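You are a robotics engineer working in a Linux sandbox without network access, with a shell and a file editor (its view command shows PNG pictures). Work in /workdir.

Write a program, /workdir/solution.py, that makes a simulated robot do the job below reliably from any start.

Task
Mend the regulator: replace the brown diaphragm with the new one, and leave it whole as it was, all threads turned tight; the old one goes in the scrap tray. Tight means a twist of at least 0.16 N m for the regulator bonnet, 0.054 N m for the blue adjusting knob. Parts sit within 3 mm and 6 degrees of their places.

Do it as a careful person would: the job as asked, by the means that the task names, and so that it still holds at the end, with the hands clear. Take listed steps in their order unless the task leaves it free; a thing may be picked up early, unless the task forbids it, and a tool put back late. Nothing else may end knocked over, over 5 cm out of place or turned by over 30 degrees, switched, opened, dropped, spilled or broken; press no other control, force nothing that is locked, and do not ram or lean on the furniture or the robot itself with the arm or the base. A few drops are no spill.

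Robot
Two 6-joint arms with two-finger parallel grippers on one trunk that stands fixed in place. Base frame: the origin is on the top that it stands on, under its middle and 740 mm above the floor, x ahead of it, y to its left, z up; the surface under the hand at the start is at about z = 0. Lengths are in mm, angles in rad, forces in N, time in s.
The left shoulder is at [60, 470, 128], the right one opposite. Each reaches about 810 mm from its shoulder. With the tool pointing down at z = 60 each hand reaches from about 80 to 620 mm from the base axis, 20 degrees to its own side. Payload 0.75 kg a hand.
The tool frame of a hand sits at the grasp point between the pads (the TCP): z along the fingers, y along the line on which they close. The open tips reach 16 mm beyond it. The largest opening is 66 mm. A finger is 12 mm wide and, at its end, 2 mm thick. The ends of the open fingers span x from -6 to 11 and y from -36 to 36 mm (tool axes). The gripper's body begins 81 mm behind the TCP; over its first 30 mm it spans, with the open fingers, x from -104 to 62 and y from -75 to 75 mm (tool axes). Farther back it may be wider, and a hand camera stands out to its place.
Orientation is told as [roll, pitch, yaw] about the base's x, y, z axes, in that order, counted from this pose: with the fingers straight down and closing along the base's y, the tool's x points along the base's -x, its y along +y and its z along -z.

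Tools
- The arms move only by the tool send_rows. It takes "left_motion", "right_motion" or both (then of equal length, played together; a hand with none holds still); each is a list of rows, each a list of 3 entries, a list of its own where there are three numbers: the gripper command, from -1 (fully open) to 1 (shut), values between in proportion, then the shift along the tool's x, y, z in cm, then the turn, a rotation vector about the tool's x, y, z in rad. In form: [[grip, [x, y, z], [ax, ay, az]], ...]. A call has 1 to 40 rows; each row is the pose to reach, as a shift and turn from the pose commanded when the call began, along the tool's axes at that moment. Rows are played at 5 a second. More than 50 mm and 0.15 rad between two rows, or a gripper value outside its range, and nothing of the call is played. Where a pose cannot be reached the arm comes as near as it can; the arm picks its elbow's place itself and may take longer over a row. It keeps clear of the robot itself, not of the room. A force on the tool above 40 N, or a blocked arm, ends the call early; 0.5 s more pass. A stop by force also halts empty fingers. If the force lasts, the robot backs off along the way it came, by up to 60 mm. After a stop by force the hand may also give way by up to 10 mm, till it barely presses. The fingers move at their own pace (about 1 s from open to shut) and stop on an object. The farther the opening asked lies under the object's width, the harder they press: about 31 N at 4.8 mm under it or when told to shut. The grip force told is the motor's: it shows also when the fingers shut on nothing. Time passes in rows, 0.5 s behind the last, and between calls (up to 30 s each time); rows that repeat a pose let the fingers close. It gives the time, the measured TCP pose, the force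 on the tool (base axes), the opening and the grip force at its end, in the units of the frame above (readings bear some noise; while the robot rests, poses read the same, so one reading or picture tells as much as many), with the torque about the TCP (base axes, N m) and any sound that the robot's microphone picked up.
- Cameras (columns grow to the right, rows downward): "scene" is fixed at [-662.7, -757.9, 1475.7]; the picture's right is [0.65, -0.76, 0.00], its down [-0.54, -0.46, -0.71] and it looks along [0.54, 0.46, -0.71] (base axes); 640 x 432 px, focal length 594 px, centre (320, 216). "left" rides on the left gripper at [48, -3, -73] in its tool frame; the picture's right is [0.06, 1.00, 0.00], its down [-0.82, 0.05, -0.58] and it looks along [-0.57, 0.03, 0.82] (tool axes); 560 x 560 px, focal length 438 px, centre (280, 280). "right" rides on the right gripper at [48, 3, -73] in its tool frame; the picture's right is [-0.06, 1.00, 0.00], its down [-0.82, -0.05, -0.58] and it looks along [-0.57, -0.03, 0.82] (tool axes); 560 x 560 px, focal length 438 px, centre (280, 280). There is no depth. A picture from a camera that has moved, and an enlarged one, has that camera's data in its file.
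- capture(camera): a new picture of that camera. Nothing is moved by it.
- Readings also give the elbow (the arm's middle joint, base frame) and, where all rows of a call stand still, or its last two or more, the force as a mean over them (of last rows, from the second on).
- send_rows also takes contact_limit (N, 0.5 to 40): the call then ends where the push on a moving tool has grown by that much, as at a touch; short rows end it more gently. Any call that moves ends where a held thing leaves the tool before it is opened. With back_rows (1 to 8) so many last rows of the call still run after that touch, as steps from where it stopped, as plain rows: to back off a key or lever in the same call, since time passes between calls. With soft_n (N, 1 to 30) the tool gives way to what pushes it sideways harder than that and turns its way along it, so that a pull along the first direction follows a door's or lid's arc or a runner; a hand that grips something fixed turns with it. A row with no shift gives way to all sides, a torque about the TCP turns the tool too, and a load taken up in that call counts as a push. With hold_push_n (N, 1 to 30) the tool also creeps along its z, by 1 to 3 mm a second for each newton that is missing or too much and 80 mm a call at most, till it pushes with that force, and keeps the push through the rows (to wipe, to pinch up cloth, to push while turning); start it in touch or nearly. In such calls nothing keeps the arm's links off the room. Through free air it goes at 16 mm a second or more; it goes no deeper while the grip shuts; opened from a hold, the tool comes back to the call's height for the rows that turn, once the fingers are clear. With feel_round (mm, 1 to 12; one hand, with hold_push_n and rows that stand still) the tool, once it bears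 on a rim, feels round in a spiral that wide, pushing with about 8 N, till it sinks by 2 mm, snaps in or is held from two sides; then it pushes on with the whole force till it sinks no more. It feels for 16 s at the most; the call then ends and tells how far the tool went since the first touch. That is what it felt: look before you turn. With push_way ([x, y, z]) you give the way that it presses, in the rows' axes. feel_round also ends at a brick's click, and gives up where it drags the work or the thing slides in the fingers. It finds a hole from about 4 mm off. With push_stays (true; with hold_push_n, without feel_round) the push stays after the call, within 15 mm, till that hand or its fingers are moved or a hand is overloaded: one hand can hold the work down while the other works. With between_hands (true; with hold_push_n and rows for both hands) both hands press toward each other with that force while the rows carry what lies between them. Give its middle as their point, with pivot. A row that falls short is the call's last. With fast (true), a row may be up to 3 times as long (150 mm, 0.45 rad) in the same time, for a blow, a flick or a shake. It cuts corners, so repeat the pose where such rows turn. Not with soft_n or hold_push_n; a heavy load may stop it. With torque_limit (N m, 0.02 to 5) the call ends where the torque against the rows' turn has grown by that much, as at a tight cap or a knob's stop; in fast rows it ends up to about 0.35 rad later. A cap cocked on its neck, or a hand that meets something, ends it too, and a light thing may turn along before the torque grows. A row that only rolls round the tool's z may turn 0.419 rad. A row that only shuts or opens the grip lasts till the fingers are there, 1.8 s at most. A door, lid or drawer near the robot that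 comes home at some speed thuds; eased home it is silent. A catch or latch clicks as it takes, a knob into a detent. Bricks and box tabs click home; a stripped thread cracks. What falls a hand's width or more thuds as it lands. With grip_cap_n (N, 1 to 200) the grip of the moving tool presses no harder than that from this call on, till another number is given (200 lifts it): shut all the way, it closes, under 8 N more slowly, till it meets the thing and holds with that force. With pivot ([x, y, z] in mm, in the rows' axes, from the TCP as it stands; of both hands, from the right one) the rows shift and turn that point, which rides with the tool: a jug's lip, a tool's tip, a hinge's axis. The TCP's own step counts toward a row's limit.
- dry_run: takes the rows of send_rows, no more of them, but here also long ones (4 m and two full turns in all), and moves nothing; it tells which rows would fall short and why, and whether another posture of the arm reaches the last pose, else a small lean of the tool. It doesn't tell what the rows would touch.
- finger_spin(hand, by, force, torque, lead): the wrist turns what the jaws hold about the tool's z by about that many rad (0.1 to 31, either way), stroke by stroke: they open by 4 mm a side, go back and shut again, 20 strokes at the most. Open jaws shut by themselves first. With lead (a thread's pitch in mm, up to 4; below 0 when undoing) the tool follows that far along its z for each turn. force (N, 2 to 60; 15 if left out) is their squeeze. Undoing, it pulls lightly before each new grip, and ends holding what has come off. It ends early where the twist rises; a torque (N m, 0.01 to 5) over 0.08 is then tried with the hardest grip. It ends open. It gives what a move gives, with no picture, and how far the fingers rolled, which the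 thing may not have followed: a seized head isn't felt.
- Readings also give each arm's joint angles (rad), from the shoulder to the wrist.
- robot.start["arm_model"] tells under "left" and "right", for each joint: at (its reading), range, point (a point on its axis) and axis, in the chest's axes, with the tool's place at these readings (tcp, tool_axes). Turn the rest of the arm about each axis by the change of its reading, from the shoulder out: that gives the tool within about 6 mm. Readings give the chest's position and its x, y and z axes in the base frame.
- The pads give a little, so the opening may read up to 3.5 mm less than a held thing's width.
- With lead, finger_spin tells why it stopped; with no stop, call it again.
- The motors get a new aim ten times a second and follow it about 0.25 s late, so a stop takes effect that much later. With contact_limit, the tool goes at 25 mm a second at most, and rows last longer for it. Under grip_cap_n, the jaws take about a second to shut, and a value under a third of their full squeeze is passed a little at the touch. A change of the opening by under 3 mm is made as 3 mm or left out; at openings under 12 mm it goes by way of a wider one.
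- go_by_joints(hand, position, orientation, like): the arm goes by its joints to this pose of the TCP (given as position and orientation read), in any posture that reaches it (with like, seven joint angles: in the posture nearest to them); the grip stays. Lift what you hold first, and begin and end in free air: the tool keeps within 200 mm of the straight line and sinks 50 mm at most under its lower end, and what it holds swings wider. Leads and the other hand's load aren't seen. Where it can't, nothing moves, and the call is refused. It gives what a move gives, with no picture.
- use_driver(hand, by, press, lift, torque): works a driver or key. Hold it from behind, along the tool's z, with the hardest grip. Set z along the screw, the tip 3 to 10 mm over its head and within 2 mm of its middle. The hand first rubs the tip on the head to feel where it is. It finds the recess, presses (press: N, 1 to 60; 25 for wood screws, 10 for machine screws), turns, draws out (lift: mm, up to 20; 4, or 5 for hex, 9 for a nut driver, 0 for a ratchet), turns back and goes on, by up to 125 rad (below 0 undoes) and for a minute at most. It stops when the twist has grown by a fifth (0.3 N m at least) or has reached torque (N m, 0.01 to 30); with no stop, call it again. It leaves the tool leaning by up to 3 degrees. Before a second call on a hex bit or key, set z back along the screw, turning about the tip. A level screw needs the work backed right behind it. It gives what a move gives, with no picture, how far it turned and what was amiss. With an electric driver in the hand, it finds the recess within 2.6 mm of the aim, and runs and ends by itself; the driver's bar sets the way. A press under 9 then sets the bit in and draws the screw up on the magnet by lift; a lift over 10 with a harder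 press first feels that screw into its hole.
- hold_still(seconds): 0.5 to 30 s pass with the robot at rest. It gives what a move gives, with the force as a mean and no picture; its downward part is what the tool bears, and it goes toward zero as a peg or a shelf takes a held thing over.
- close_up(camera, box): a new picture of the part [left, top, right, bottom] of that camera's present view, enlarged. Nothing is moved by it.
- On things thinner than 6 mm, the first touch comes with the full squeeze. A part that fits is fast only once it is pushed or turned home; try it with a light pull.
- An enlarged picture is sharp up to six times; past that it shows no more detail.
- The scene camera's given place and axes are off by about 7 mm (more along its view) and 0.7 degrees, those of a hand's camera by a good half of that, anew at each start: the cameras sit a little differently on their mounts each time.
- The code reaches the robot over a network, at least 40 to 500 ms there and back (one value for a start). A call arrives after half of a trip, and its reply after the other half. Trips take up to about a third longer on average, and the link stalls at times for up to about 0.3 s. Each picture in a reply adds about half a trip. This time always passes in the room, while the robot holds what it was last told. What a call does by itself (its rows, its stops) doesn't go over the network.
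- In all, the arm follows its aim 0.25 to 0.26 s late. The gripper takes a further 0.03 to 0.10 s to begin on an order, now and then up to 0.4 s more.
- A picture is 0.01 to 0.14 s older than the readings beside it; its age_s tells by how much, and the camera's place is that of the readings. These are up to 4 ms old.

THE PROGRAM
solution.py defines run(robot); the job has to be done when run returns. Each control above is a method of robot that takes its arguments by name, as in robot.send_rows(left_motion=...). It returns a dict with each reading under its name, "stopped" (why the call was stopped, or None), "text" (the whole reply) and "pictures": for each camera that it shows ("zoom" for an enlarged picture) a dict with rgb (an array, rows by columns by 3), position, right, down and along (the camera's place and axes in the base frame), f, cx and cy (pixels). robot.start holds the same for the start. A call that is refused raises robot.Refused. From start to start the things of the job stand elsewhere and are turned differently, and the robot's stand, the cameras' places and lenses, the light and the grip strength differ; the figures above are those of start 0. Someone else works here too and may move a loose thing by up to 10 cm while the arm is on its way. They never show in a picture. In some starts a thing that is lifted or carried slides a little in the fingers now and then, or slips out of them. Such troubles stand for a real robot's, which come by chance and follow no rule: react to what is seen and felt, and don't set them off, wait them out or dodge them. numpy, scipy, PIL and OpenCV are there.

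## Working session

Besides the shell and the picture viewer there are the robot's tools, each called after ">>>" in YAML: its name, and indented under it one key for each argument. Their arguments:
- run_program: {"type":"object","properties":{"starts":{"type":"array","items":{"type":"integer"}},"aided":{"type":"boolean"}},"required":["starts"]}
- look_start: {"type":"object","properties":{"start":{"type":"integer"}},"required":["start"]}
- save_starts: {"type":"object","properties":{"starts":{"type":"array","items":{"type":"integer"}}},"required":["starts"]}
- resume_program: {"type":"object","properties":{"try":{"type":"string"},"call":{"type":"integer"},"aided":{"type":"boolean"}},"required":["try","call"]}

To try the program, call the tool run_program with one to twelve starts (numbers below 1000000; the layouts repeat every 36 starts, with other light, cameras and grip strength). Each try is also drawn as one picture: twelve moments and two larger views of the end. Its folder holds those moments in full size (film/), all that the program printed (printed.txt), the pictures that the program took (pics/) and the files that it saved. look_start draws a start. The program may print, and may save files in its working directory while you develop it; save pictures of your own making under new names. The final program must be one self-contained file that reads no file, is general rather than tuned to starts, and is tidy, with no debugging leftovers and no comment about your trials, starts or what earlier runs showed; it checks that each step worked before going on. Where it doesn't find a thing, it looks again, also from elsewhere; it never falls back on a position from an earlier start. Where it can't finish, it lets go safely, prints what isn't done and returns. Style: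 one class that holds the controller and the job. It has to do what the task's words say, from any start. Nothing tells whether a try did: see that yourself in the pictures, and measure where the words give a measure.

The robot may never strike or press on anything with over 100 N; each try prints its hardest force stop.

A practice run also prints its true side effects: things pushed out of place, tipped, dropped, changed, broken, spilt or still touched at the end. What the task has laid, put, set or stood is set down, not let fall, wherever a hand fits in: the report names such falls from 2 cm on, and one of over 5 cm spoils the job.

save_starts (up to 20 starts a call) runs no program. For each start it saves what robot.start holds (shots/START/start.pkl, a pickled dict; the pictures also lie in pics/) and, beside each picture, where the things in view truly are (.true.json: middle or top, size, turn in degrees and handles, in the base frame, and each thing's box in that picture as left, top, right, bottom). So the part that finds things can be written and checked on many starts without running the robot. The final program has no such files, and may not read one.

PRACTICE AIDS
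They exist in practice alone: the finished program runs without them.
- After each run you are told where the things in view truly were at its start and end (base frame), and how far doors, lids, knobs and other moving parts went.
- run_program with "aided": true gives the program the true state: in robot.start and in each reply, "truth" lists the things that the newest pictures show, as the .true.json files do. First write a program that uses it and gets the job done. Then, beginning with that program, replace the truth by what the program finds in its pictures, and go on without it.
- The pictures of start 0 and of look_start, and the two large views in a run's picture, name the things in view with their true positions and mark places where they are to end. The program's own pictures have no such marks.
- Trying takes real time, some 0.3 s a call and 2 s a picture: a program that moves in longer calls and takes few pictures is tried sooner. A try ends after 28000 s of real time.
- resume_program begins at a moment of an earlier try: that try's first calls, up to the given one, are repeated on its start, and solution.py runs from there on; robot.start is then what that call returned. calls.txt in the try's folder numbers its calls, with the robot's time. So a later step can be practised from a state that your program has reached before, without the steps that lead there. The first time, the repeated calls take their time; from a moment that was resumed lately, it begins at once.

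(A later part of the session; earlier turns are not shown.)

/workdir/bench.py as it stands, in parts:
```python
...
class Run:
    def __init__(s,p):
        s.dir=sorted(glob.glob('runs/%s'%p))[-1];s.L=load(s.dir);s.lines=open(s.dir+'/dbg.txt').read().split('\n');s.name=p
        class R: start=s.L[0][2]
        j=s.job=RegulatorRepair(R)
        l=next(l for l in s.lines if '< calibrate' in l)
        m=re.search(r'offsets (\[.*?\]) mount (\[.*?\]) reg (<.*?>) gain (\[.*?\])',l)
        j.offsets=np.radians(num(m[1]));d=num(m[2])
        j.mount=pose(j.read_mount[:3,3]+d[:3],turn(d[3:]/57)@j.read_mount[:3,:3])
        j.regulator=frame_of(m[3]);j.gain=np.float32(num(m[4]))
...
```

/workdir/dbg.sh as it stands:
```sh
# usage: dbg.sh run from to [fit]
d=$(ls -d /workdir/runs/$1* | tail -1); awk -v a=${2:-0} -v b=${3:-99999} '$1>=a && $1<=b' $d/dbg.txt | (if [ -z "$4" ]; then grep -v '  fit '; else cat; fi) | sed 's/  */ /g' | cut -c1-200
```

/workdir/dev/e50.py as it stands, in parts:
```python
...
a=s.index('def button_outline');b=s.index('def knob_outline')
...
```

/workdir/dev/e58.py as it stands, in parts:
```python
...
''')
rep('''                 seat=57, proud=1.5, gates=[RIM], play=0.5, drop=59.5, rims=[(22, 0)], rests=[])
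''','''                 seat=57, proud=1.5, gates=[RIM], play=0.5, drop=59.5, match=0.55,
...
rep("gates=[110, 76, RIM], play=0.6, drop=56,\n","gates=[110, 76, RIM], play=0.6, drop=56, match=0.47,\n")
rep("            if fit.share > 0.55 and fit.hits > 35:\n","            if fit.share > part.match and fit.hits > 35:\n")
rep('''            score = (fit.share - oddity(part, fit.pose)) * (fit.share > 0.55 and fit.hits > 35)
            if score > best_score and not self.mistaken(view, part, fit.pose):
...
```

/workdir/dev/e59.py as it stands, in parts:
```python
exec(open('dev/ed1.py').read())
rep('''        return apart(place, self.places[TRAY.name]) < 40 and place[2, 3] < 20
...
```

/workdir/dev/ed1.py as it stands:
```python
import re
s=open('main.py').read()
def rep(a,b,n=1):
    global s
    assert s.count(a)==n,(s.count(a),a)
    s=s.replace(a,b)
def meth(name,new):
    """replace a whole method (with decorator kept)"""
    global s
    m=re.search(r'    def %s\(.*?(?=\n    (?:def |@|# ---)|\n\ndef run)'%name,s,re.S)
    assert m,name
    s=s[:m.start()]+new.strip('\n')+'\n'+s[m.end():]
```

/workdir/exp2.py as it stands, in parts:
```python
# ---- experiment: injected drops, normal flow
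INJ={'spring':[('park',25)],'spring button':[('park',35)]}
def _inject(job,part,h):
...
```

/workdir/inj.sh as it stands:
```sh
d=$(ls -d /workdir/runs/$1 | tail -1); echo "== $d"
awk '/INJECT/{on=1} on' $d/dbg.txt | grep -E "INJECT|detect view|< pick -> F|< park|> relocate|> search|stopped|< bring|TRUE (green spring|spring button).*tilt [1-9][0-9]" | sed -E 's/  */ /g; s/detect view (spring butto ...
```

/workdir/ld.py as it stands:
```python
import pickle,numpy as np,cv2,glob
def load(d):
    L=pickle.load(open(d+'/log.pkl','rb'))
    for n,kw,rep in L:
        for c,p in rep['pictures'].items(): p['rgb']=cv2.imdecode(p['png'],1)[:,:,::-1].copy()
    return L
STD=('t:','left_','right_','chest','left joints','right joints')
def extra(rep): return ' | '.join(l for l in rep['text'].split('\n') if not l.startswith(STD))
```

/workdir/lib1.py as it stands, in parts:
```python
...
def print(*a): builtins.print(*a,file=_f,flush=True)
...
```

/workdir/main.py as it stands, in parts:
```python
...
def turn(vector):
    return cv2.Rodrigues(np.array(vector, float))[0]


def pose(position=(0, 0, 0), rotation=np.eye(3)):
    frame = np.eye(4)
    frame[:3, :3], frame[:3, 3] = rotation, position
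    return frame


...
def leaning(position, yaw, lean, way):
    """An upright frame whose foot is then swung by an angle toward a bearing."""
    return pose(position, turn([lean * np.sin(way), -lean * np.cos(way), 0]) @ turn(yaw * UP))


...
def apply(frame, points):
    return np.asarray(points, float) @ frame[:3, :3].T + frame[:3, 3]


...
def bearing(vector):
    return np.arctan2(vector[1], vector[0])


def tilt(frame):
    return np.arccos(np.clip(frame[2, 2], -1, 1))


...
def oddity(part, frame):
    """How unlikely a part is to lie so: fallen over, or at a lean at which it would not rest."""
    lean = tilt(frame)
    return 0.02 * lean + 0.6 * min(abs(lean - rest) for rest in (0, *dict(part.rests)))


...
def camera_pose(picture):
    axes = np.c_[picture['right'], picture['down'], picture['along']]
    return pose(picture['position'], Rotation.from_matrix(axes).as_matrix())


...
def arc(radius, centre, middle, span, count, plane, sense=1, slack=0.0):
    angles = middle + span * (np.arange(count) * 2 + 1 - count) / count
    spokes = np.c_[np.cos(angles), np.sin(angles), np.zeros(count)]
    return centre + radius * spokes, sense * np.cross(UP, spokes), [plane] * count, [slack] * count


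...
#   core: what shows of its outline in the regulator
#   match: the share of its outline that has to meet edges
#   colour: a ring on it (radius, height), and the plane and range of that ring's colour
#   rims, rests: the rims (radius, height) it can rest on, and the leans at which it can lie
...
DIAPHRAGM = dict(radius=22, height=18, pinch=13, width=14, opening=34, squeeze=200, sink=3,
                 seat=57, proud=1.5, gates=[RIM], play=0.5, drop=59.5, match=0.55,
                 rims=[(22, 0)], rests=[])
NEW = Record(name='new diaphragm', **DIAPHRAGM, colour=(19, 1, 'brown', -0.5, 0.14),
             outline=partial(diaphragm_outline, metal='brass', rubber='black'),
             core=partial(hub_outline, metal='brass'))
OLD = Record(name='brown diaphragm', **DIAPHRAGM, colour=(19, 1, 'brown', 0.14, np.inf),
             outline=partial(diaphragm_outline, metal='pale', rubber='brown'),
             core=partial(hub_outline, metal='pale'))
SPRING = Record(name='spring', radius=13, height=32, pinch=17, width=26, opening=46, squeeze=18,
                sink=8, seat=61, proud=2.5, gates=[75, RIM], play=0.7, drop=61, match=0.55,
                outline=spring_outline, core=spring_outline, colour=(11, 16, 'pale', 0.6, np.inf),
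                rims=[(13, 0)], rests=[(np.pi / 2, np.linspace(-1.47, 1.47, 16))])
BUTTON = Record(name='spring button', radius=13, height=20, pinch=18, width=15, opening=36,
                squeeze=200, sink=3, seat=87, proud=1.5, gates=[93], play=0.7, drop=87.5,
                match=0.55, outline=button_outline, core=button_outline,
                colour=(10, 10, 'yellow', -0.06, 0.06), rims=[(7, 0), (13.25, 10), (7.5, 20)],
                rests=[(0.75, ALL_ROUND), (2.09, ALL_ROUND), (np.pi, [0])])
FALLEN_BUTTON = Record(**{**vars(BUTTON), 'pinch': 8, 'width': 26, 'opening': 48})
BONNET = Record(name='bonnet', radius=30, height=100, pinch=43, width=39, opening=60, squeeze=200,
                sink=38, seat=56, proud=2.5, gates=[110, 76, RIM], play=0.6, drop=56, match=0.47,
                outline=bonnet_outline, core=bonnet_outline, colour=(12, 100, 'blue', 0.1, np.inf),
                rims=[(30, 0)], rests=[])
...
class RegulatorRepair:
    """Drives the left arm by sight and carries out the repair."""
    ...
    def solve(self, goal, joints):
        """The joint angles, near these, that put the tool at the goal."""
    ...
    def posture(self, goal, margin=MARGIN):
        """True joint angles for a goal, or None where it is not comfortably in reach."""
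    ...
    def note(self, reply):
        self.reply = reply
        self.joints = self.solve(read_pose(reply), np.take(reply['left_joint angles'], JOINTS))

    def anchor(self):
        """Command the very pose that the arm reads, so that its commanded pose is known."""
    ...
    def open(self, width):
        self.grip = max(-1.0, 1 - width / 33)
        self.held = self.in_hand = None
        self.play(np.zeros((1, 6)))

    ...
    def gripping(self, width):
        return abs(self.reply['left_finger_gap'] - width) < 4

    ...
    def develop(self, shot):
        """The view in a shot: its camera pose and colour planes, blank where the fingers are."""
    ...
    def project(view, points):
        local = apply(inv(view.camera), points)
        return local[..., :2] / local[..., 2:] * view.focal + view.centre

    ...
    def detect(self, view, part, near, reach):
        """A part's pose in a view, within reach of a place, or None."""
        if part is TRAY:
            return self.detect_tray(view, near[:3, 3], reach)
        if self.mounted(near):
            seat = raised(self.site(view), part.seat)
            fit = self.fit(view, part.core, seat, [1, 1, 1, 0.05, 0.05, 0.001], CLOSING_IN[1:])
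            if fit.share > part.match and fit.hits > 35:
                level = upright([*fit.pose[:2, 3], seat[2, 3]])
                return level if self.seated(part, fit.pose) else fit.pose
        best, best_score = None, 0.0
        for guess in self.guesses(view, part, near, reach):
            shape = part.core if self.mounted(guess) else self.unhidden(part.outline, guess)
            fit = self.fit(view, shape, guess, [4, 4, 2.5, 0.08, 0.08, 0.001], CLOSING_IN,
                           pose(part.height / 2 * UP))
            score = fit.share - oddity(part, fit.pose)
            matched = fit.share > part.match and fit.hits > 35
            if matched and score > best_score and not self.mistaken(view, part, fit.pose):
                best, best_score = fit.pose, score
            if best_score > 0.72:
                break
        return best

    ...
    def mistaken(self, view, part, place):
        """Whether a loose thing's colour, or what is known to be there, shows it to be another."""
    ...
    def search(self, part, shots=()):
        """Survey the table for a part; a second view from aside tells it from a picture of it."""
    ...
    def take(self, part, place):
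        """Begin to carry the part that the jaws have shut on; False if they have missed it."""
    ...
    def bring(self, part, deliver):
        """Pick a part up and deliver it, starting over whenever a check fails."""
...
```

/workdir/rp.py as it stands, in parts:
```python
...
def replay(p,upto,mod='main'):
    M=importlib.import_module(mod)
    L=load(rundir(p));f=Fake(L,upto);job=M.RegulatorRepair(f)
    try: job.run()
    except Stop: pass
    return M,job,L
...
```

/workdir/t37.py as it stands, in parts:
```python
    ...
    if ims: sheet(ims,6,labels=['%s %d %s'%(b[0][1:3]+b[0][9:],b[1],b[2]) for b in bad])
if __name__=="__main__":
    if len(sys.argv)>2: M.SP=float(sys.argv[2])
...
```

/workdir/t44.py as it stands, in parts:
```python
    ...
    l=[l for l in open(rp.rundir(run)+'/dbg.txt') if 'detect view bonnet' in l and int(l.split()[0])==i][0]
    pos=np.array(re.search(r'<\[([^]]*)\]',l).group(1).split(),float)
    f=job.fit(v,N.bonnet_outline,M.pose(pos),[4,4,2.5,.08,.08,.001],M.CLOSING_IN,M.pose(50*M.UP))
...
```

View /workdir/v/a.jpg

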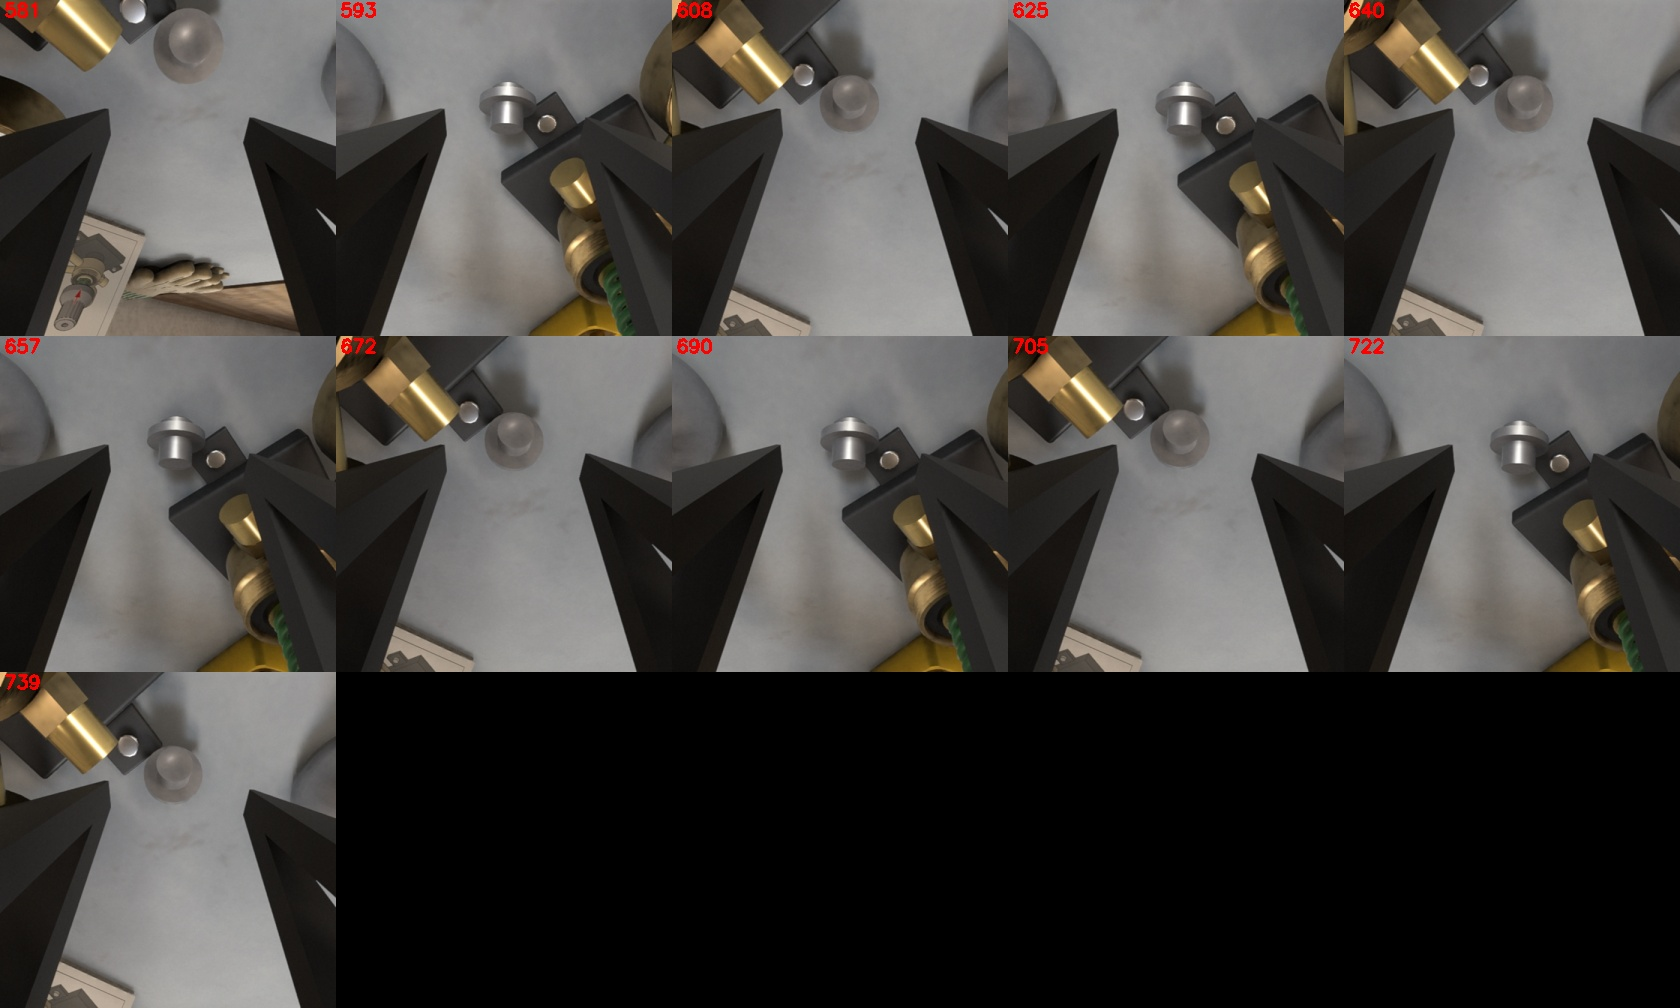

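```bash
cd /workdir && cat > t46.py <<'E'
import sys,json,numpy as np,cv2,importlib
np.set_printoptions(suppress=True,precision=2,linewidth=200)
sys.path.insert(0,'old')
import rp
M0,job0,L=rp.replay('054_start1034',400,'main_053')
import main as M
job=M.RegulatorRepair.__new__(M.RegulatorRepair);job.__dict__.update(job0.__dict__)
def view(n,gap=48):
    p=json.load(open('runs/053_start1034/pics/%03d_left.json'%n));rgb=cv2.imread('runs/053_start1034/pics/%03d_left.png'%n)[:,:,::-1]
    tool=M.camera_pose(p)@np.linalg.inv(job.read_mount)
    q=job.solve(tool,job.posture(tool,0*M.MARGIN) if job.posture(tool,0*M.MARGIN) is not None else job.joints)
    return job.develop(dict(rgb=rgb,joints=q,gap=gap,focal=p['f'],centre=np.array([p['cx'],p['cy']])-.5))
def s(x): return 'None' if x is None else '<%s lean %.0f toward %.0f>'%(x[:3,3].round(1),np.degrees(M.tilt(x)),np.degrees(M.bearing(x[:3,2])))
if __name__=='__main__':
    place=M.pose([290,230,100]);part=M.BUTTON
    f=job.fit
    def fit(*a,**k):
        r=f(*a,**k)
        if r.share>.5: print('     fit',s(r.pose),r.hits,'%.2f'%r.share,'odd %.2f'%M.oddity(M.BUTTON,r.pose),job.mistaken(a[0],M.BUTTON,r.pose))
        return r
    job.fit=fit
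    for n in (573,581,593,608,625,640):
        v=view(n,36 if n==573 else 48);found=job.detect(v,part,place,130 if n==573 else 40);print(n,s(found));place=found if found is not None else place
E
python3 t46.py | cut -c1-110
```

```text
     fit <[306.3 223.    4.6] lean 45 toward -129> 95 0.77 odd 0.03 False
573 <[306.3 223.    4.6] lean 45 toward -129>
     fit <[291.2 205.2   4.2] lean 42 toward -130> 77 0.68 odd 0.02 False
     fit <[291.2 205.2   4.3] lean 42 toward -130> 76 0.67 odd 0.02 False
     fit <[291.2 205.3   4.2] lean 43 toward -130> 77 0.69 odd 0.02 False
     fit <[291.6 204.8   3.9] lean 41 toward -135> 69 0.61 odd 0.04 False
     fit <[291.2 205.3   4.2] lean 42 toward -130> 61 0.61 odd 0.02 False
581 <[291.2 205.3   4.2] lean 43 toward -130>
     fit <[289.9 204.5   4.2] lean 43 toward -130> 115 0.86 odd 0.02 False
593 <[289.9 204.5   4.2] lean 43 toward -130>
     fit <[291.  204.6   4.4] lean 43 toward -130> 91 0.76 odd 0.02 False
608 <[291.  204.6   4.4] lean 43 toward -130>
     fit <[290.1 204.7   4.4] lean 43 toward -130> 110 0.83 odd 0.02 False
625 <[290.1 204.7   4.4] lean 43 toward -130>
     fit <[291.1 204.7   4.4] lean 43 toward -130> 89 0.75 odd 0.02 False
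640 <[291.1 204.7   4.4] lean 43 toward -130>
```

```bash
cd /workdir && cat exp2.py; cat inj.sh; f(){ sh dbg.sh $1 $2 $3 | grep -E "TRUE ($4)|^ *[0-9]+ [<>]|inspect|!!|move" | sed 's/detect view//; s/spring button/B/g; s/err.*//' | cut -c1-110; echo; }; f 049_start14 404 418 "green" | head -24; f 049_start63 126 138 "new" | head -20; f 050_start90 408 424 "spring b" | head -24
```

```text
# ---- experiment: injected drops, normal flow
INJ={'spring':[('park',25)],'spring button':[('park',35)]}
def _inject(job,part,h):
    job.move(raised(job.tool,h-(job.tool@job.in_hand)[2,3]),8)
    if part.name=='spring': job.move(job.tool@pose(rotation=turn([0,-0.45,0])),8) or job.move(job.tool@pose(rotation=turn([0.45,0,0])),8)
    g=job.grip;job.grip=1-(part.width+6)/33;job.play(np.zeros((1,6)));job.grip=g;job.play(np.zeros((2,6)))
    _p('INJECT',part.name,h)
_sd=RegulatorRepair.set_down
def _set_down(self,part,place):
    if INJ.get(part.name) and INJ[part.name][0][0]=='park':
        _inject(self,part,INJ[part.name].pop(0)[1])
        if not self.inspect(): return None
    return _sd(self,part,place)
RegulatorRepair.set_down=_set_down
def _exp(job):
    try:
        job.prepare();job.back_off_knob()
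        for p in (BONNET,BUTTON,SPRING): job.bring(p,job.park)
        print('parked')
    except RuntimeError as e: print('FAILED',e)
    job.withdraw()
RegulatorRepair.run=_exp
d=$(ls -d /workdir/runs/$1 | tail -1); echo "== $d"
awk '/INJECT/{on=1} on' $d/dbg.txt | grep -E "INJECT|detect view|< pick -> F|< park|> relocate|> search|stopped|< bring|TRUE (green spring|spring button).*tilt [1-9][0-9]" | sed -E 's/  */ /g; s/detect view (spring button|spring|bonnet|new diaphragm|brown diaphragm) <[^>]*>/det/; s/ t=.*//; s/TRUE (green spring|spring button)/T/; s/(tilt [0-9]+) .*/\1/; s/\.[0-9]//g' | awk '{k=$2; if(k=="T"&&pk=="T")next; pk=k; print}' | cut -c1-60 | head -${2:-60} | tr '\n' ';'; echo
 404 move -> True n=2 at <[300.2 321.4 28.3] t-0.3 y37> 
 410 TRUE green spring [302.0, 327.0, 28.0] tilt 0 [12.0, 44.0]
 410 move -> True n=1 at <[301.1 319.6 38.3] t-0.1 y37> 
 410 < pick -> True 
 411 inspect -> True in_hand [ 0.8 0.25 26.17] axis [0. 0.1] place <[300.8 319.7 11.9] t0.1 y37>
 411 > install spring t=595.9
 413 !! stopped in row 9 (left hand): the held thing left the tool; the commanded pose is now the measured one
 413 TRUE green spring [298.0, 378.0, 13.0] tilt 90 [-5.0, 31.0]
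 413 move -> False n=2 at <[300.7 320. 121.1] t-0.2 y37> 
 413 < install -> False 
 414 inspect -> False 
 414 > pick spring t=601.5
 417 move -> True n=1 at <[299.9 320.6 157.5] t-0.9 y37> 

 128 TRUE new diaphragm [299.0, -128.0, 180.0] tilt 15 [163.0, 197.0]
 128 move -> True n=2 at <[ 311.5 -114. 201. ] t-28.1 y-29> 
 130 TRUE new diaphragm [245.0, 50.0, 176.0] tilt 6 [163.0, 188.0]
 131 TRUE new diaphragm [245.0, 51.0, 175.0] tilt 6 [163.0, 188.0]
 132 TRUE new diaphragm [196.0, 213.0, 175.0] tilt 1 [166.0, 184.0]
 132 move -> True n=4 at <[199.3 221.1 196.6] t-20.6 y-61> 
 134 !! stopped in row 14 (left hand): the held thing left the tool; the commanded pose is now the measured on
 134 TRUE new diaphragm [194.0, 214.0, 9.0] tilt 0 [0.0, 18.0]
 134 move -> False n=2 at <[200.4 223.1 77.9] t-20.0 y-61> 
 134 < park -> False 
 135 inspect -> False 
 135 > pick new diaphragm t=216.0
 138 move -> True n=1 at <[202.4 220. 98.7] t-20.7 y-62> 

 409 move -> True n=1 at <[249.4 1.3 29.4] t-0.2 y-68> 
 415 TRUE B [255.0, 8.0, 19.0] tilt 0 [9.0, 29.0]
 415 move -> True n=1 at <[248.8 2.2 35. ] t-0.3 y-69> 
 415 < pick -> True 
 416 TRUE B [255.0, 8.0, 20.0] tilt 0 [9.0, 30.0]
 416 inspect -> True in_hand [-0.42 0.02 27.04] axis [ 0.1 -0.1] place <[249.3 2.6 8.3] t0.2 y-68>
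 416 > install B t=616.8
 418 !! stopped in row 10 (left hand): the held thing left the tool; the commanded pose is now the measured on
 418 TRUE B [271.0, 16.0, 12.0] tilt 120 [-9.0, 32.0]
 418 move -> False n=2 at <[248.6 2.9 134. ] t-0.2 y-69> 
 418 < install -> False 
 419 inspect -> False 
 419 > pick B t=621.5
 422 move -> True n=1 at <[248.6 3.1 165.3] t-1.3 y-69> 
 423 move -> True n=1 at <[249.7 3. 167.8] t-0.8 y-68> 
 424 < pick -> False 
 424 > pick B t=625.3
```

```bash
cd /workdir && f(){ sh dbg.sh $1 $2 $3 | grep -E "TRUE ($4)|^ *[0-9]+ [<>]|inspect|!!|detect|choose" | sed 's/detect view//; s/spring button/B/g; s/green spring/S/; s/err.*//; s/ t=.*//' | cut -c1-120; echo; }; f 049_start14 414 520 "green" | awk '{k=$2; if(k=="TRUE"&&pk=="TRUE")next; pk=k; print}' | head -60
```

```text
 414 inspect -> False 
 414 > pick spring
 416 choose -> <[299.9 319.7 121.9] t-0.0 y-32> 
 420  spring <[300. 319.6 94.9] t0.3 y37> 40 -> None 
 421 > relocate spring
 423  spring <[300. 319.6 94.9] t0.3 y37> 130 -> <[304.4 356.6 11.9] t89.7 y28> 
 423 < relocate -> None 
 423 < pick -> False 
 423 > pick spring
 425 choose -> <[294.2 375.8 22.8] t-28.1 y118> 
 433  spring <[304.4 356.6 11.9] t89.7 y28> 40 -> <[305.8 357.4 10.9] t89.8 y31> 
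 437  spring <[305.8 357.4 10.9] t89.8 y31> 40 -> <[305.7 356.4 14.3] t95.1 y-152> 
 439  spring <[305.7 356.4 14.3] t95.1 y-152> 40 -> <[305.5 356.5 14.8] t95.2 y-152> 
 440 TRUE S [299.0, 379.0, 13.0] tilt 90 [-5.0, 31.0]
 442 < pick -> True 
 443 inspect -> True in_hand [15.6 -0.36 17.18] axis [-53.9 0.5] place <[307. 356.4 26.8] t98.4 y114>
 443 > install spring
 444 inspect -> True in_hand [15.27 -0.48 17.51] axis [-53.5 0.7] place <[307.1 356.6 26.5] t97.2 y114>
 444 > park spring
 445 choose -> <[301. 324.2 26.7] t128.3 y-102> 
 446 TRUE S [298.0, 379.0, 50.0] tilt 90 [31.0, 68.0]
 456 inspect -> True in_hand [14.87 -0.67 17.75] axis [-52.9 0.9] place <[298.5 320.4 34.1] t16.2 y-101>
 456 > set_down spring <[300. 320. 3.8] t17.2 y-101>
 457 TRUE S [302.0, 322.0, 24.0] tilt 11 [5.0, 43.0]
 458 inspect -> True in_hand [14.89 -0.78 17.69] axis [-53. 0.7] place <[299.2 320.2 8.1] t17.4 y-101>
 459 TRUE S [300.0, 322.0, 20.0] tilt 11 [1.0, 39.0]
 460 > release spring
 462 TRUE S [299.0, 326.0, 16.0] tilt 0 [0.0, 32.0]
 465  spring <[296.9 319.5 2.6] t17.1 y-101> 40 -> <[296.5 318.6 0.1] t1.5 y0> 
 465 < release -> <[296.5 318.6 0.1] t1.5 y0> 
 465 < set_down -> <[296.5 318.6 0.1] t1.5 y0> 
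 465 < park -> True 
 465 < install -> False 
 465 > pick spring
 467 choose -> <[296.7 318.3 27.1] t-0.0 y36> 
 479  spring <[296.5 318.6 0.1] t1.5 y0> 40 -> <[297.4 318.4 -0.8] t0.6 y0> 
 484  spring <[297.4 318.4 -0.8] t0.6 y0> 40 -> <[297.3 318.4 -1.1] t1.5 y-0> 
 487 TRUE S [300.0, 325.0, 28.0] tilt 0 [12.0, 44.0]
 487 < pick -> True 
 488 TRUE S [300.0, 325.0, 29.0] tilt 0 [13.0, 45.0]
 488 inspect -> True in_hand [ 0.56 0.19 27.45] axis [-0.9 1.4] place <[298.4 317.2 11.6] t1.8 y35>
 488 > install spring
 490 TRUE S [300.0, 325.0, 110.0] tilt 0 [94.0, 126.0]
 493 inspect -> True in_hand [ 0.54 0.23 27.51] axis [-0.8 1.4] place <[195.5 116.4 94.6] t1.0 y-1>
 494 TRUE S [200.0, 120.0, 98.0] tilt 2 [81.0, 114.0]
 501 inspect -> True in_hand [ 0.54 0.21 27.51] axis [-0.8 1.4] place <[193.3 114.6 77.7] t0.2 y-1>
 502 TRUE S [201.0, 120.0, 94.0] tilt 2 [77.0, 110.0]
 506 inspect -> True in_hand [ 0.55 0.3 27.6 ] axis [-1. 1.2] place <[193.9 116.2 69.1] t1.5 y-1>
 507 TRUE S [200.0, 119.0, 82.0] tilt 2 [66.0, 99.0]
 508 inspect -> True in_hand [ 0.56 0.22 27.56] axis [-0.9 1.4] place <[193.1 114. 64.8] t0.5 y-1>
 509 TRUE S [201.0, 119.0, 80.0] tilt 2 [63.0, 96.0]
 512 inspect -> True in_hand [ 0.44 0.21 27.5 ] axis [-0.5 1.4] place <[193.9 114.4 60.2] t1.0 y-1>
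 512 > release spring
 513 TRUE S [200.0, 120.0, 77.0] tilt 2 [61.0, 94.0]
 517  spring <[193.8 114.3 60.2] t0.9 y-1> 40 -> <[193.5 114.7 60.8] t0.0 y0> 
 517 < release -> <[193.5 114.7 60.8] t0.0 y0> 
 517 < install -> True 
 517 < bring -> None 
 517 > bring B g
 517 > pick B
```

```bash
cd /workdir && cat > t47.py <<'E'
# colour and share of the button in close table views over many runs
import sys,re,glob,numpy as np,cv2,pickle
from scipy.ndimage import map_coordinates
import main as M
from ld import load
for d in sorted(glob.glob('runs/05[0-2]*')+glob.glob('runs/054*')):
    try: lines=open(d+'/dbg.txt').read().split('\n');L=pickle.load(open(d+'/log.pkl','rb'))
    except Exception: continue
    cal=[l for l in lines if '< calibrate' in l]
    if not cal: continue
    g=lambda k:np.array(re.search(k+r' \[([^]]*)\]',cal[0]).group(1).split(),float)
    class R: start=L[0][2]
    job=M.RegulatorRepair(R);job.offsets=np.radians(g('offsets'));m=g('mount');job.gain=np.float32(g('gain'))
    job.mount=M.pose(job.read_mount[:3,3]+m[:3],M.turn(m[3:]/57)@job.read_mount[:3,:3])
    out=[]
    for l in lines:
        if 'detect view spring button' not in l: continue
        i=int(l.split()[0]);mm=re.findall(r'<\[([^]]*)\] t([-0-9.]+)',l)[-1];pos=np.array(mm[0].split(),float)
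        if pos[2]>5 or abs(float(mm[1]))>10: continue
        p=L[i][2]['pictures']['left'];rgb=cv2.imdecode(p['png'],1)[:,:,::-1]
        rep=[r for n,k,r in L[:i] if 'left_joint angles' in r][-1]
        q=job.solve(M.camera_pose(p)@np.linalg.inv(job.read_mount),np.take(rep['left_joint angles'],M.JOINTS))
        v=job.develop(dict(rgb=rgb,joints=q,gap=rep['left_finger_gap'],focal=p['f'],centre=np.array([p['cx'],p['cy']])-.5))
        f=job.fit(v,M.button_outline,M.pose(pos),[4,4,2.5,.08,.08,.001],M.CLOSING_IN,M.pose(10*M.UP))
        ring=job.project(v,M.apply(f.pose,M.arc(10,10*M.UP,0,np.pi,24,None)[0]))
        out.append('%d/%d'%(100*f.share,1000*np.median(map_coordinates(v.planes['yellow'],ring.T[::-1],order=1))))
    print(d[5:].replace('_start',':'),*out[:6],end=' | ')
E
python3 t47.py
```

```text
050:85 79/0 76/0 88/2 | 050:86 83/10 78/9 78/17 | 050:87 78/8 82/12 72/14 | 050:88 72/5 70/5 81/5 | 050:89 75/-6 80/-6 79/-7 | 050:90 84/2 80/2 75/0 90/-1 83/1 87/0 | 050:91 | 050:92 78/1 83/0 87/-1 | 050:93 80/12 82/13 87/16 | 050:94 77/-5 72/-5 80/-6 | 050:95 67/5 69/6 85/5 | 051:100 79/-4 84/-6 82/-2 83/-3 | 051:101 76/-8 69/-5 81/-9 | 051:102 76/6 76/8 74/10 | 051:103 76/7 76/7 83/13 | 051:74 85/-15 78/-16 88/-16 | 051:91 83/3 78/3 92/2 | 051:96 69/2 72/2 82/0 | 051:97 75/-6 57/-6 62/-9 | 051:98 75/-13 74/-10 79/-9 | 051:99 74/2 82/4 68/4 | 052:104 81/-19 84/-20 86/-19 | 052:105 81/-18 84/-20 91/-25 | 052:106 69/4 80/5 83/9 | 052:107 76/-1 76/-3 73/1 | 052:23 88/-3 73/-4 86/-4 | 052:24 65/4 70/5 2/-1 74/8 79/-11 87/-11 | 052:25 87/-14 84/-15 91/-21 | 052:26 79/-3 78/-2 88/-2 | 052:27 74/6 77/8 81/9 | 052:28 78/-1 85/-2 85/2 | 052:29 74/-7 84/-1 77/10 | 052:30 79/0 80/0 80/4 | 054:1034 54/-60 53/-57 61/-53 77/-76 65/-56 73/-80 | 
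```

```bash
cd /workdir && ls dev | tr '\n' ' '; cat bench.py | head -40; grep -l "resum" *.py *.sh dev/* 2>/dev/null
```

```text
e10.py e11.py e12.py e13.py e2.py e3.py e35.py e36.py e37.py e38.py e39.py e4.py e43.py e44.py e45.py e46.py e47.py e48.py e49.py e5.py e50.py e51.py e52.py e53.py e54.py e55.py e56.py e57.py e58.py e59.py e6.py e7.py e8.py e9.py ed1.py id1.py id2.py map1.py map2.py rd.py rd2.py # offline access to recorded views, with each run's calibration taken from its dbg.txt
import re,glob,numpy as np,cv2,functools
from ld import load
import main as M
from main import *
np.set_printoptions(suppress=True,precision=2,linewidth=200)
num=lambda s:np.array([float(x) for x in re.findall(r'-?\d+\.?\d*(?:e-?\d+)?',s)])
def frame_of(s):
    v=num(s);return upright(v[:3],np.radians(v[4]))
class Run:
    def __init__(s,p):
        s.dir=sorted(glob.glob('runs/%s'%p))[-1];s.L=load(s.dir);s.lines=open(s.dir+'/dbg.txt').read().split('\n');s.name=p
        class R: start=s.L[0][2]
        j=s.job=RegulatorRepair(R)
        l=next(l for l in s.lines if '< calibrate' in l)
        m=re.search(r'offsets (\[.*?\]) mount (\[.*?\]) reg (<.*?>) gain (\[.*?\])',l)
        j.offsets=np.radians(num(m[1]));d=num(m[2])
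        j.mount=pose(j.read_mount[:3,3]+d[:3],turn(d[3:]/57)@j.read_mount[:3,:3])
        j.regulator=frame_of(m[3]);j.gain=np.float32(num(m[4]))
    def reply(s,i): return next(s.L[k][2] for k in range(i,-1,-1) if 'left_joint angles' in s.L[k][2])
    def view(s,i):
        p=s.L[i][2]['pictures']['left'];j=s.job;rep=s.reply(i)
        q=j.solve(camera_pose(p)@inv(j.read_mount),np.take(rep['left_joint angles'],JOINTS))
        return j.develop(dict(rgb=p['rgb'],joints=q,gap=rep['left_finger_gap'],focal=p['f'],centre=np.array([p['cx'],p['cy']])-.5))
    def find(s,pat):
        return [(int(l.split()[0]),l) for l in s.lines if re.search(pat,l) and l.split()[0].isdigit()]
    def truth(s,i,name):
        for k in range(i,-1,-1):
            for t in s.L[k][2].get('truth',[]):
                if t['name']==name and 'centre' in t: return t
def draw(j,v,shape,frame,z=1,im=None,col=(0,255,0)):
    if im is None: im=cv2.resize(v.rgb[:,:,::-1],None,fx=z,fy=z,interpolation=cv2.INTER_CUBIC).copy()
    eye=apply(inv(frame),v.camera[:3,3])
    for p in j.project(v,apply(frame,shape(eye)[0])):
        cv2.circle(im,tuple(np.int32(np.round(((p+.5)*z-.5)*16))),22,col,-1,cv2.LINE_AA,4)
    return im
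def sheet(ims,cols,fn='v/a.jpg',labels=None):
    ims=list(ims)
    if labels:
        for im,l in zip(ims,labels): cv2.putText(im,str(l),(4,16),0,.55,(0,0,255),2)
```

```bash
cd /workdir && cat > dev/e60.py <<'E'
exec(open('dev/ed1.py').read())
rep('''#   match: the share of its outline that has to meet edges
''','')
rep('''drop=59.5, match=0.55,
                 rims=[(22, 0)], rests=[])''','''drop=59.5, rims=[(22, 0)], rests=[])''')
rep("drop=61, match=0.55,\n","drop=61,\n")
rep('''                match=0.55, outline=button_outline, core=button_outline,
                colour=(10, 10, 'yellow', -0.06, 0.06), rims=[(7, 0), (13.25, 10), (7.5, 20)],
''','''                outline=button_outline, core=button_outline, colour=(10, 10, 'yellow', -0.15, 0.07),
                rims=[(7, 0), (13.25, 10), (7.5, 20)],
''')
rep("drop=56, match=0.47,\n","drop=56,\n")
rep("            if fit.share > part.match and fit.hits > 35:\n","            if fit.share > 0.55 and fit.hits > 35:\n")
rep("            matched = fit.share > part.match and fit.hits > 35\n","            matched = fit.share > (0.45 if guess is near else 0.55) and fit.hits > 35\n")
open('main.py','w').write(s)
E
python3 dev/e60.py; awk 'length>100' main.py
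cat > mkres.py <<'E'
# usage: mkres.py RUN CALL MODULE > state.py : job state of a replayed run as a literal
import sys,pickle,zlib,base64,numpy as np
sys.path.insert(0,'old')
import rp
M,job,L=rp.replay(sys.argv[1],int(sys.argv[2]),sys.argv[3])
st={k:v for k,v in job.__dict__.items() if k not in('robot','view','reply','held')}
st['table']=np.float32(st['table']);st['held']=job.held.name if job.held else None
print('import base64 as _b,zlib as _z\n_STATE=_pk.loads(_z.decompress(_b.b64decode(%r)))'%base64.b64encode(zlib.compress(pickle.dumps(st))))
print('''def _init(self,robot):
    self.__dict__.update(_STATE);self.robot=robot;self.view=None
    self.held={p.name:p for p in (NEW,OLD,SPRING,BUTTON,BONNET)}.get(self.held)
    self.note(robot.hold_still(seconds=0.5));self.anchor()
RegulatorRepair.__init__=_init''')
E
python3 mkres.py 054_start1034 399 main_053 > /tmp/state.py; cat > /tmp/exp.py <<'E'
def _exp(job):
    job.places[BUTTON.name]=leaning([291,204.7,4.3],0,0.75,np.radians(50));job.blocked=[]
    try: job.bring(BUTTON,job.install);print('done')
    except RuntimeError as e: print('FAILED',e)
RegulatorRepair.run=_exp
E
cat main.py hook.py /tmp/state.py /tmp/exp.py > solution.py; wc -c solution.py; python3 -c "
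from main import *
print(leaning([291,204.7,4.3],0,0.75,np.radians(50))[:3,2])"
```

```text
150217 solution.py
[-0.43814895 -0.52216558  0.73168887]
```

>>> resume_program:
  try: "053_start1034"
  call: 522
  aided: true

```text
start 1034: the program ran to its end; ended at 1205 s after 227 calls; force stops 0; side effects: none; picture: runs/055_start1034/film.png
truly, at the start (base frame, mm): new diaphragm middle [174.0, 82.0, 9.0], turned 166.0 degrees; regulator bonnet middle [300.0, 120.0, 84.0], turned -90.0 degrees; blue adjusting knob middle [300.0, 120.0, 129.0], turned -90.0 degrees; scrap tray top [216.0, -51.0, 4.0], turned -67.0 degrees; red hose middle [325.0, -487.0, 5.0]; leaflet middle [574.0, 159.0, 133.0], turned -83.0 degrees; red hose plug middle [418.0, -415.0, 9.0], turned -90.0 degrees; red hose plug middle [418.0, -560.0, 9.0], turned -90.0 degrees; blue hose plug middle [418.0, -355.0, 9.0], turned -90.0 degrees; scrap tray middle [216.0, -51.0, 15.0], turned -67.0 degrees; work gloves middle [568.0, 526.0, 13.0], turned -170.0 degrees
truly, at the end (base frame, mm): new diaphragm middle [300.0, 119.0, 66.0], turned -56.0 degrees; green spring middle [299.0, 120.0, 77.0], turned -135.0 degrees; spring button middle [290.0, 198.0, 12.0], turned -115.0 degrees; regulator bonnet middle [226.0, 261.0, 32.0], turned -73.0 degrees; blue adjusting knob middle [226.0, 261.0, 80.0], turned -74.0 degrees; brown diaphragm middle [216.0, -51.0, 13.0], turned 167.0 degrees; scrap tray top [216.0, -51.0, 4.0], turned -67.0 degrees; scrap tray middle [216.0, -51.0, 15.0], turned -67.0 degrees; leaflet middle [574.0, 159.0, 133.0], turned -83.0 degrees; red hose middle [325.0, -487.0, 5.0]; red hose plug middle [418.0, -415.0, 9.0], turned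 -90.0 degrees; red hose plug middle [418.0, -560.0, 9.0], turned -90.0 degrees; blue hose plug middle [418.0, -355.0, 9.0], turned -90.0 degrees; work gloves middle [568.0, 526.0, 13.0], turned -170.0 degrees
FAILED the spring button could not be put in its place
calls 228 t 1204.8 cpu 4 MB 184
```

```bash
cd /workdir && sh dbg.sh 055 0 62 | sed 's/detect view//; s/spring button/B/g; s/ t=.*//' | grep -v "TRUE [rbsnl][a-o]\|TRUE g\|TRUE scr" | cut -c1-140 | head -48
```

```text
 2 anchor -> None 
 2 > bring B g
 2 > pick B
 4 choose -> <[287.5 200.5 22.2] t-0.0 y-130> 
 8 move -> True n=4 at <[287.3 200.9 80.6] t-0.3 y-130> err [ 0.2 -0.4 -1.6] F[1.3, -0.7, 5.4]
 9 move -> True n=1 at <[287.7 200.6 57.3] t-0.1 y-130> err [-0.2 -0.1 0.8] F[0.6, -0.6, 4.8]
 10 TRUE B [290.0, 198.0, 12.0] tilt 43 [-6.0, 30.0]
 10 TRUE brown diaphragm [216.0, -51.0, 13.0] tilt 0 [4.0, 22.0]
 10  B <[291. 204.7 4.3] t43.0 y-8> 40 -> <[290.1 204.7 4.4] t43.1 y-8> 
 10 settle -> True n=0 at <[287.7 200.6 57.3] t-0.1 y-130> err [-1.1 -0.1 0.8] F[0.6, -0.6, 4.8]
 11 move -> True n=1 at <[289.6 201. 24.6] t-0.2 y-129> err [-3. -0.4 -0.4] F[1.9, 0.3, 9.2]
 13 settle -> False n=2 at <[290. 201.6 23.1] t-0.3 y-129> err [-3.4 -1. -0.9] F[-2.5, 7.2, 5.7]
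 15 move -> True n=2 at <[285.3 198.9 59.2] t-0.1 y-131> err [ 1.3 1.7 -1. ] F[-0.2, -0.3, -7.6]
 15 < pick -> False 
 15 > pick B
 17 choose -> <[286.6 200.5 22.2] t-0.0 y50> 
 18 move -> True n=1 at <[285.4 198.2 75.4] t-0.0 y-131> err [0.2 0.4 0.7] F[0.6, -1.1, -7.5]
 24 move -> True n=6 at <[283.6 204. 74.9] t-0.6 y50> err [ 3. -3.5 1.3] F[1.6, 0.0, -5.8]
 25 move -> True n=1 at <[286.5 199.5 57.5] t-0.1 y50> err [0.1 1. 0.7] F[1.5, -1.2, 4.8]
 26  B <[290.1 204.7 4.4] t43.1 y-8> 40 -> <[290.8 204.9 4.5] t42.9 y-8> 
 26 settle -> True n=0 at <[286.5 199.5 57.5] t-0.1 y50> err [0.8 1.1 0.9] F[1.5, -1.2, 4.8]
 27 move -> True n=1 at <[290.4 201.7 25. ] t-0.3 y51> err [-3. -1.1 -0.6] F[1.9, 0.7, 8.1]
 29 settle -> False n=2 at <[290.4 202.6 23.5] t-0.6 y51> err [-3.1 -1.9 -1.2] F[-0.6, 6.9, 4.9]
 30 move -> True n=1 at <[285. 198.1 56.9] t-0.2 y50> err [2.3 2.5 1.5] F[0.9, -0.2, -7.6]
 30 < pick -> False 
 30 > pick B
 32 choose -> <[287.4 200.7 22.3] t-0.0 y-130> 
 33 move -> True n=1 at <[284.3 197.7 86.8] t-0.2 y49> err [0.8 0.3 1.2] F[0.7, -0.6, -8.1]
 39 move -> True n=6 at <[285.8 200.6 89.6] t-0.0 y-130> err [ 1.6 0.1 -1.6] F[5.3, -6.7, -3.1]
 40 move -> True n=1 at <[285.4 200.4 57.4] t-0.3 y-130> err [1.9 0.3 0.9] F[0.9, -1.5, 4.8]
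 41  B <[290.8 204.9 4.5] t42.9 y-8> 40 -> <[290. 204.6 4.6] t43.3 y-9> 
 41 settle -> True n=0 at <[285.4 200.4 57.4] t-0.3 y-130> err [1.1 0.1 1. ] F[0.9, -1.5, 4.8]
 42 move -> True n=1 at <[289.1 201.2 25. ] t-0.4 y-129> err [-2.6 -0.8 -0.6] F[3.3, -1.2, 9.4]
 44 settle -> False n=2 at <[289.6 201.7 24.3] t-0.0 y-129> err [-3. -1.2 -1.8] F[-1.3, 6.5, 9.5]
 45 move -> True n=1 at <[285.3 198. 56.8] t-0.1 y-130> err [1.2 2.5 1.7] F[0.8, 0.6, -8.3]
 45 < pick -> False 
 45 > pick B
 47 choose -> <[286.5 200.4 22.4] t-0.0 y50> 
 48 move -> True n=1 at <[282.8 197.9 86.1] t-0.1 y-130> err [ 2.6 -0.2 1.9] F[0.6, -0.3, -6.8]
 54 move -> True n=6 at <[287.1 199. 92.2] t-0.5 y50> err [-0.6 1.4 -4.2] F[2.6, -5.0, -3.4]
 55 move -> True n=1 at <[285.1 201.7 55.9] t-0.3 y50> err [ 1.4 -1.3 2.6] F[0.8, -1.0, 4.7]
 56  B <[290. 204.6 4.6] t43.3 y-9> 40 -> <[291.2 204.6 4.6] t43.0 y-8> 
 57 settle -> True n=1 at <[286.9 200.2 58.1] t-0.1 y50> err [0.8 0.2 0.4] F[-3.6, 4.4, -3.2]
 58 move -> True n=1 at <[290.2 202.3 24.1] t-0.2 y51> err [-2.5 -1.9 0.3] F[0.6, 2.3, 8.5]
 60 settle -> False n=2 at <[290.4 202.5 23.3] t-0.5 y50> err [-2.7 -2. -0.9] F[-2.2, 7.5, 10.0]
 62 move -> True n=2 at <[284.9 199.3 56.9] t-0.5 y49> err [2.8 1.1 1.5] F[2.0, -1.0, -8.0]
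 62 < pick -> False 
 62 > pick B
```

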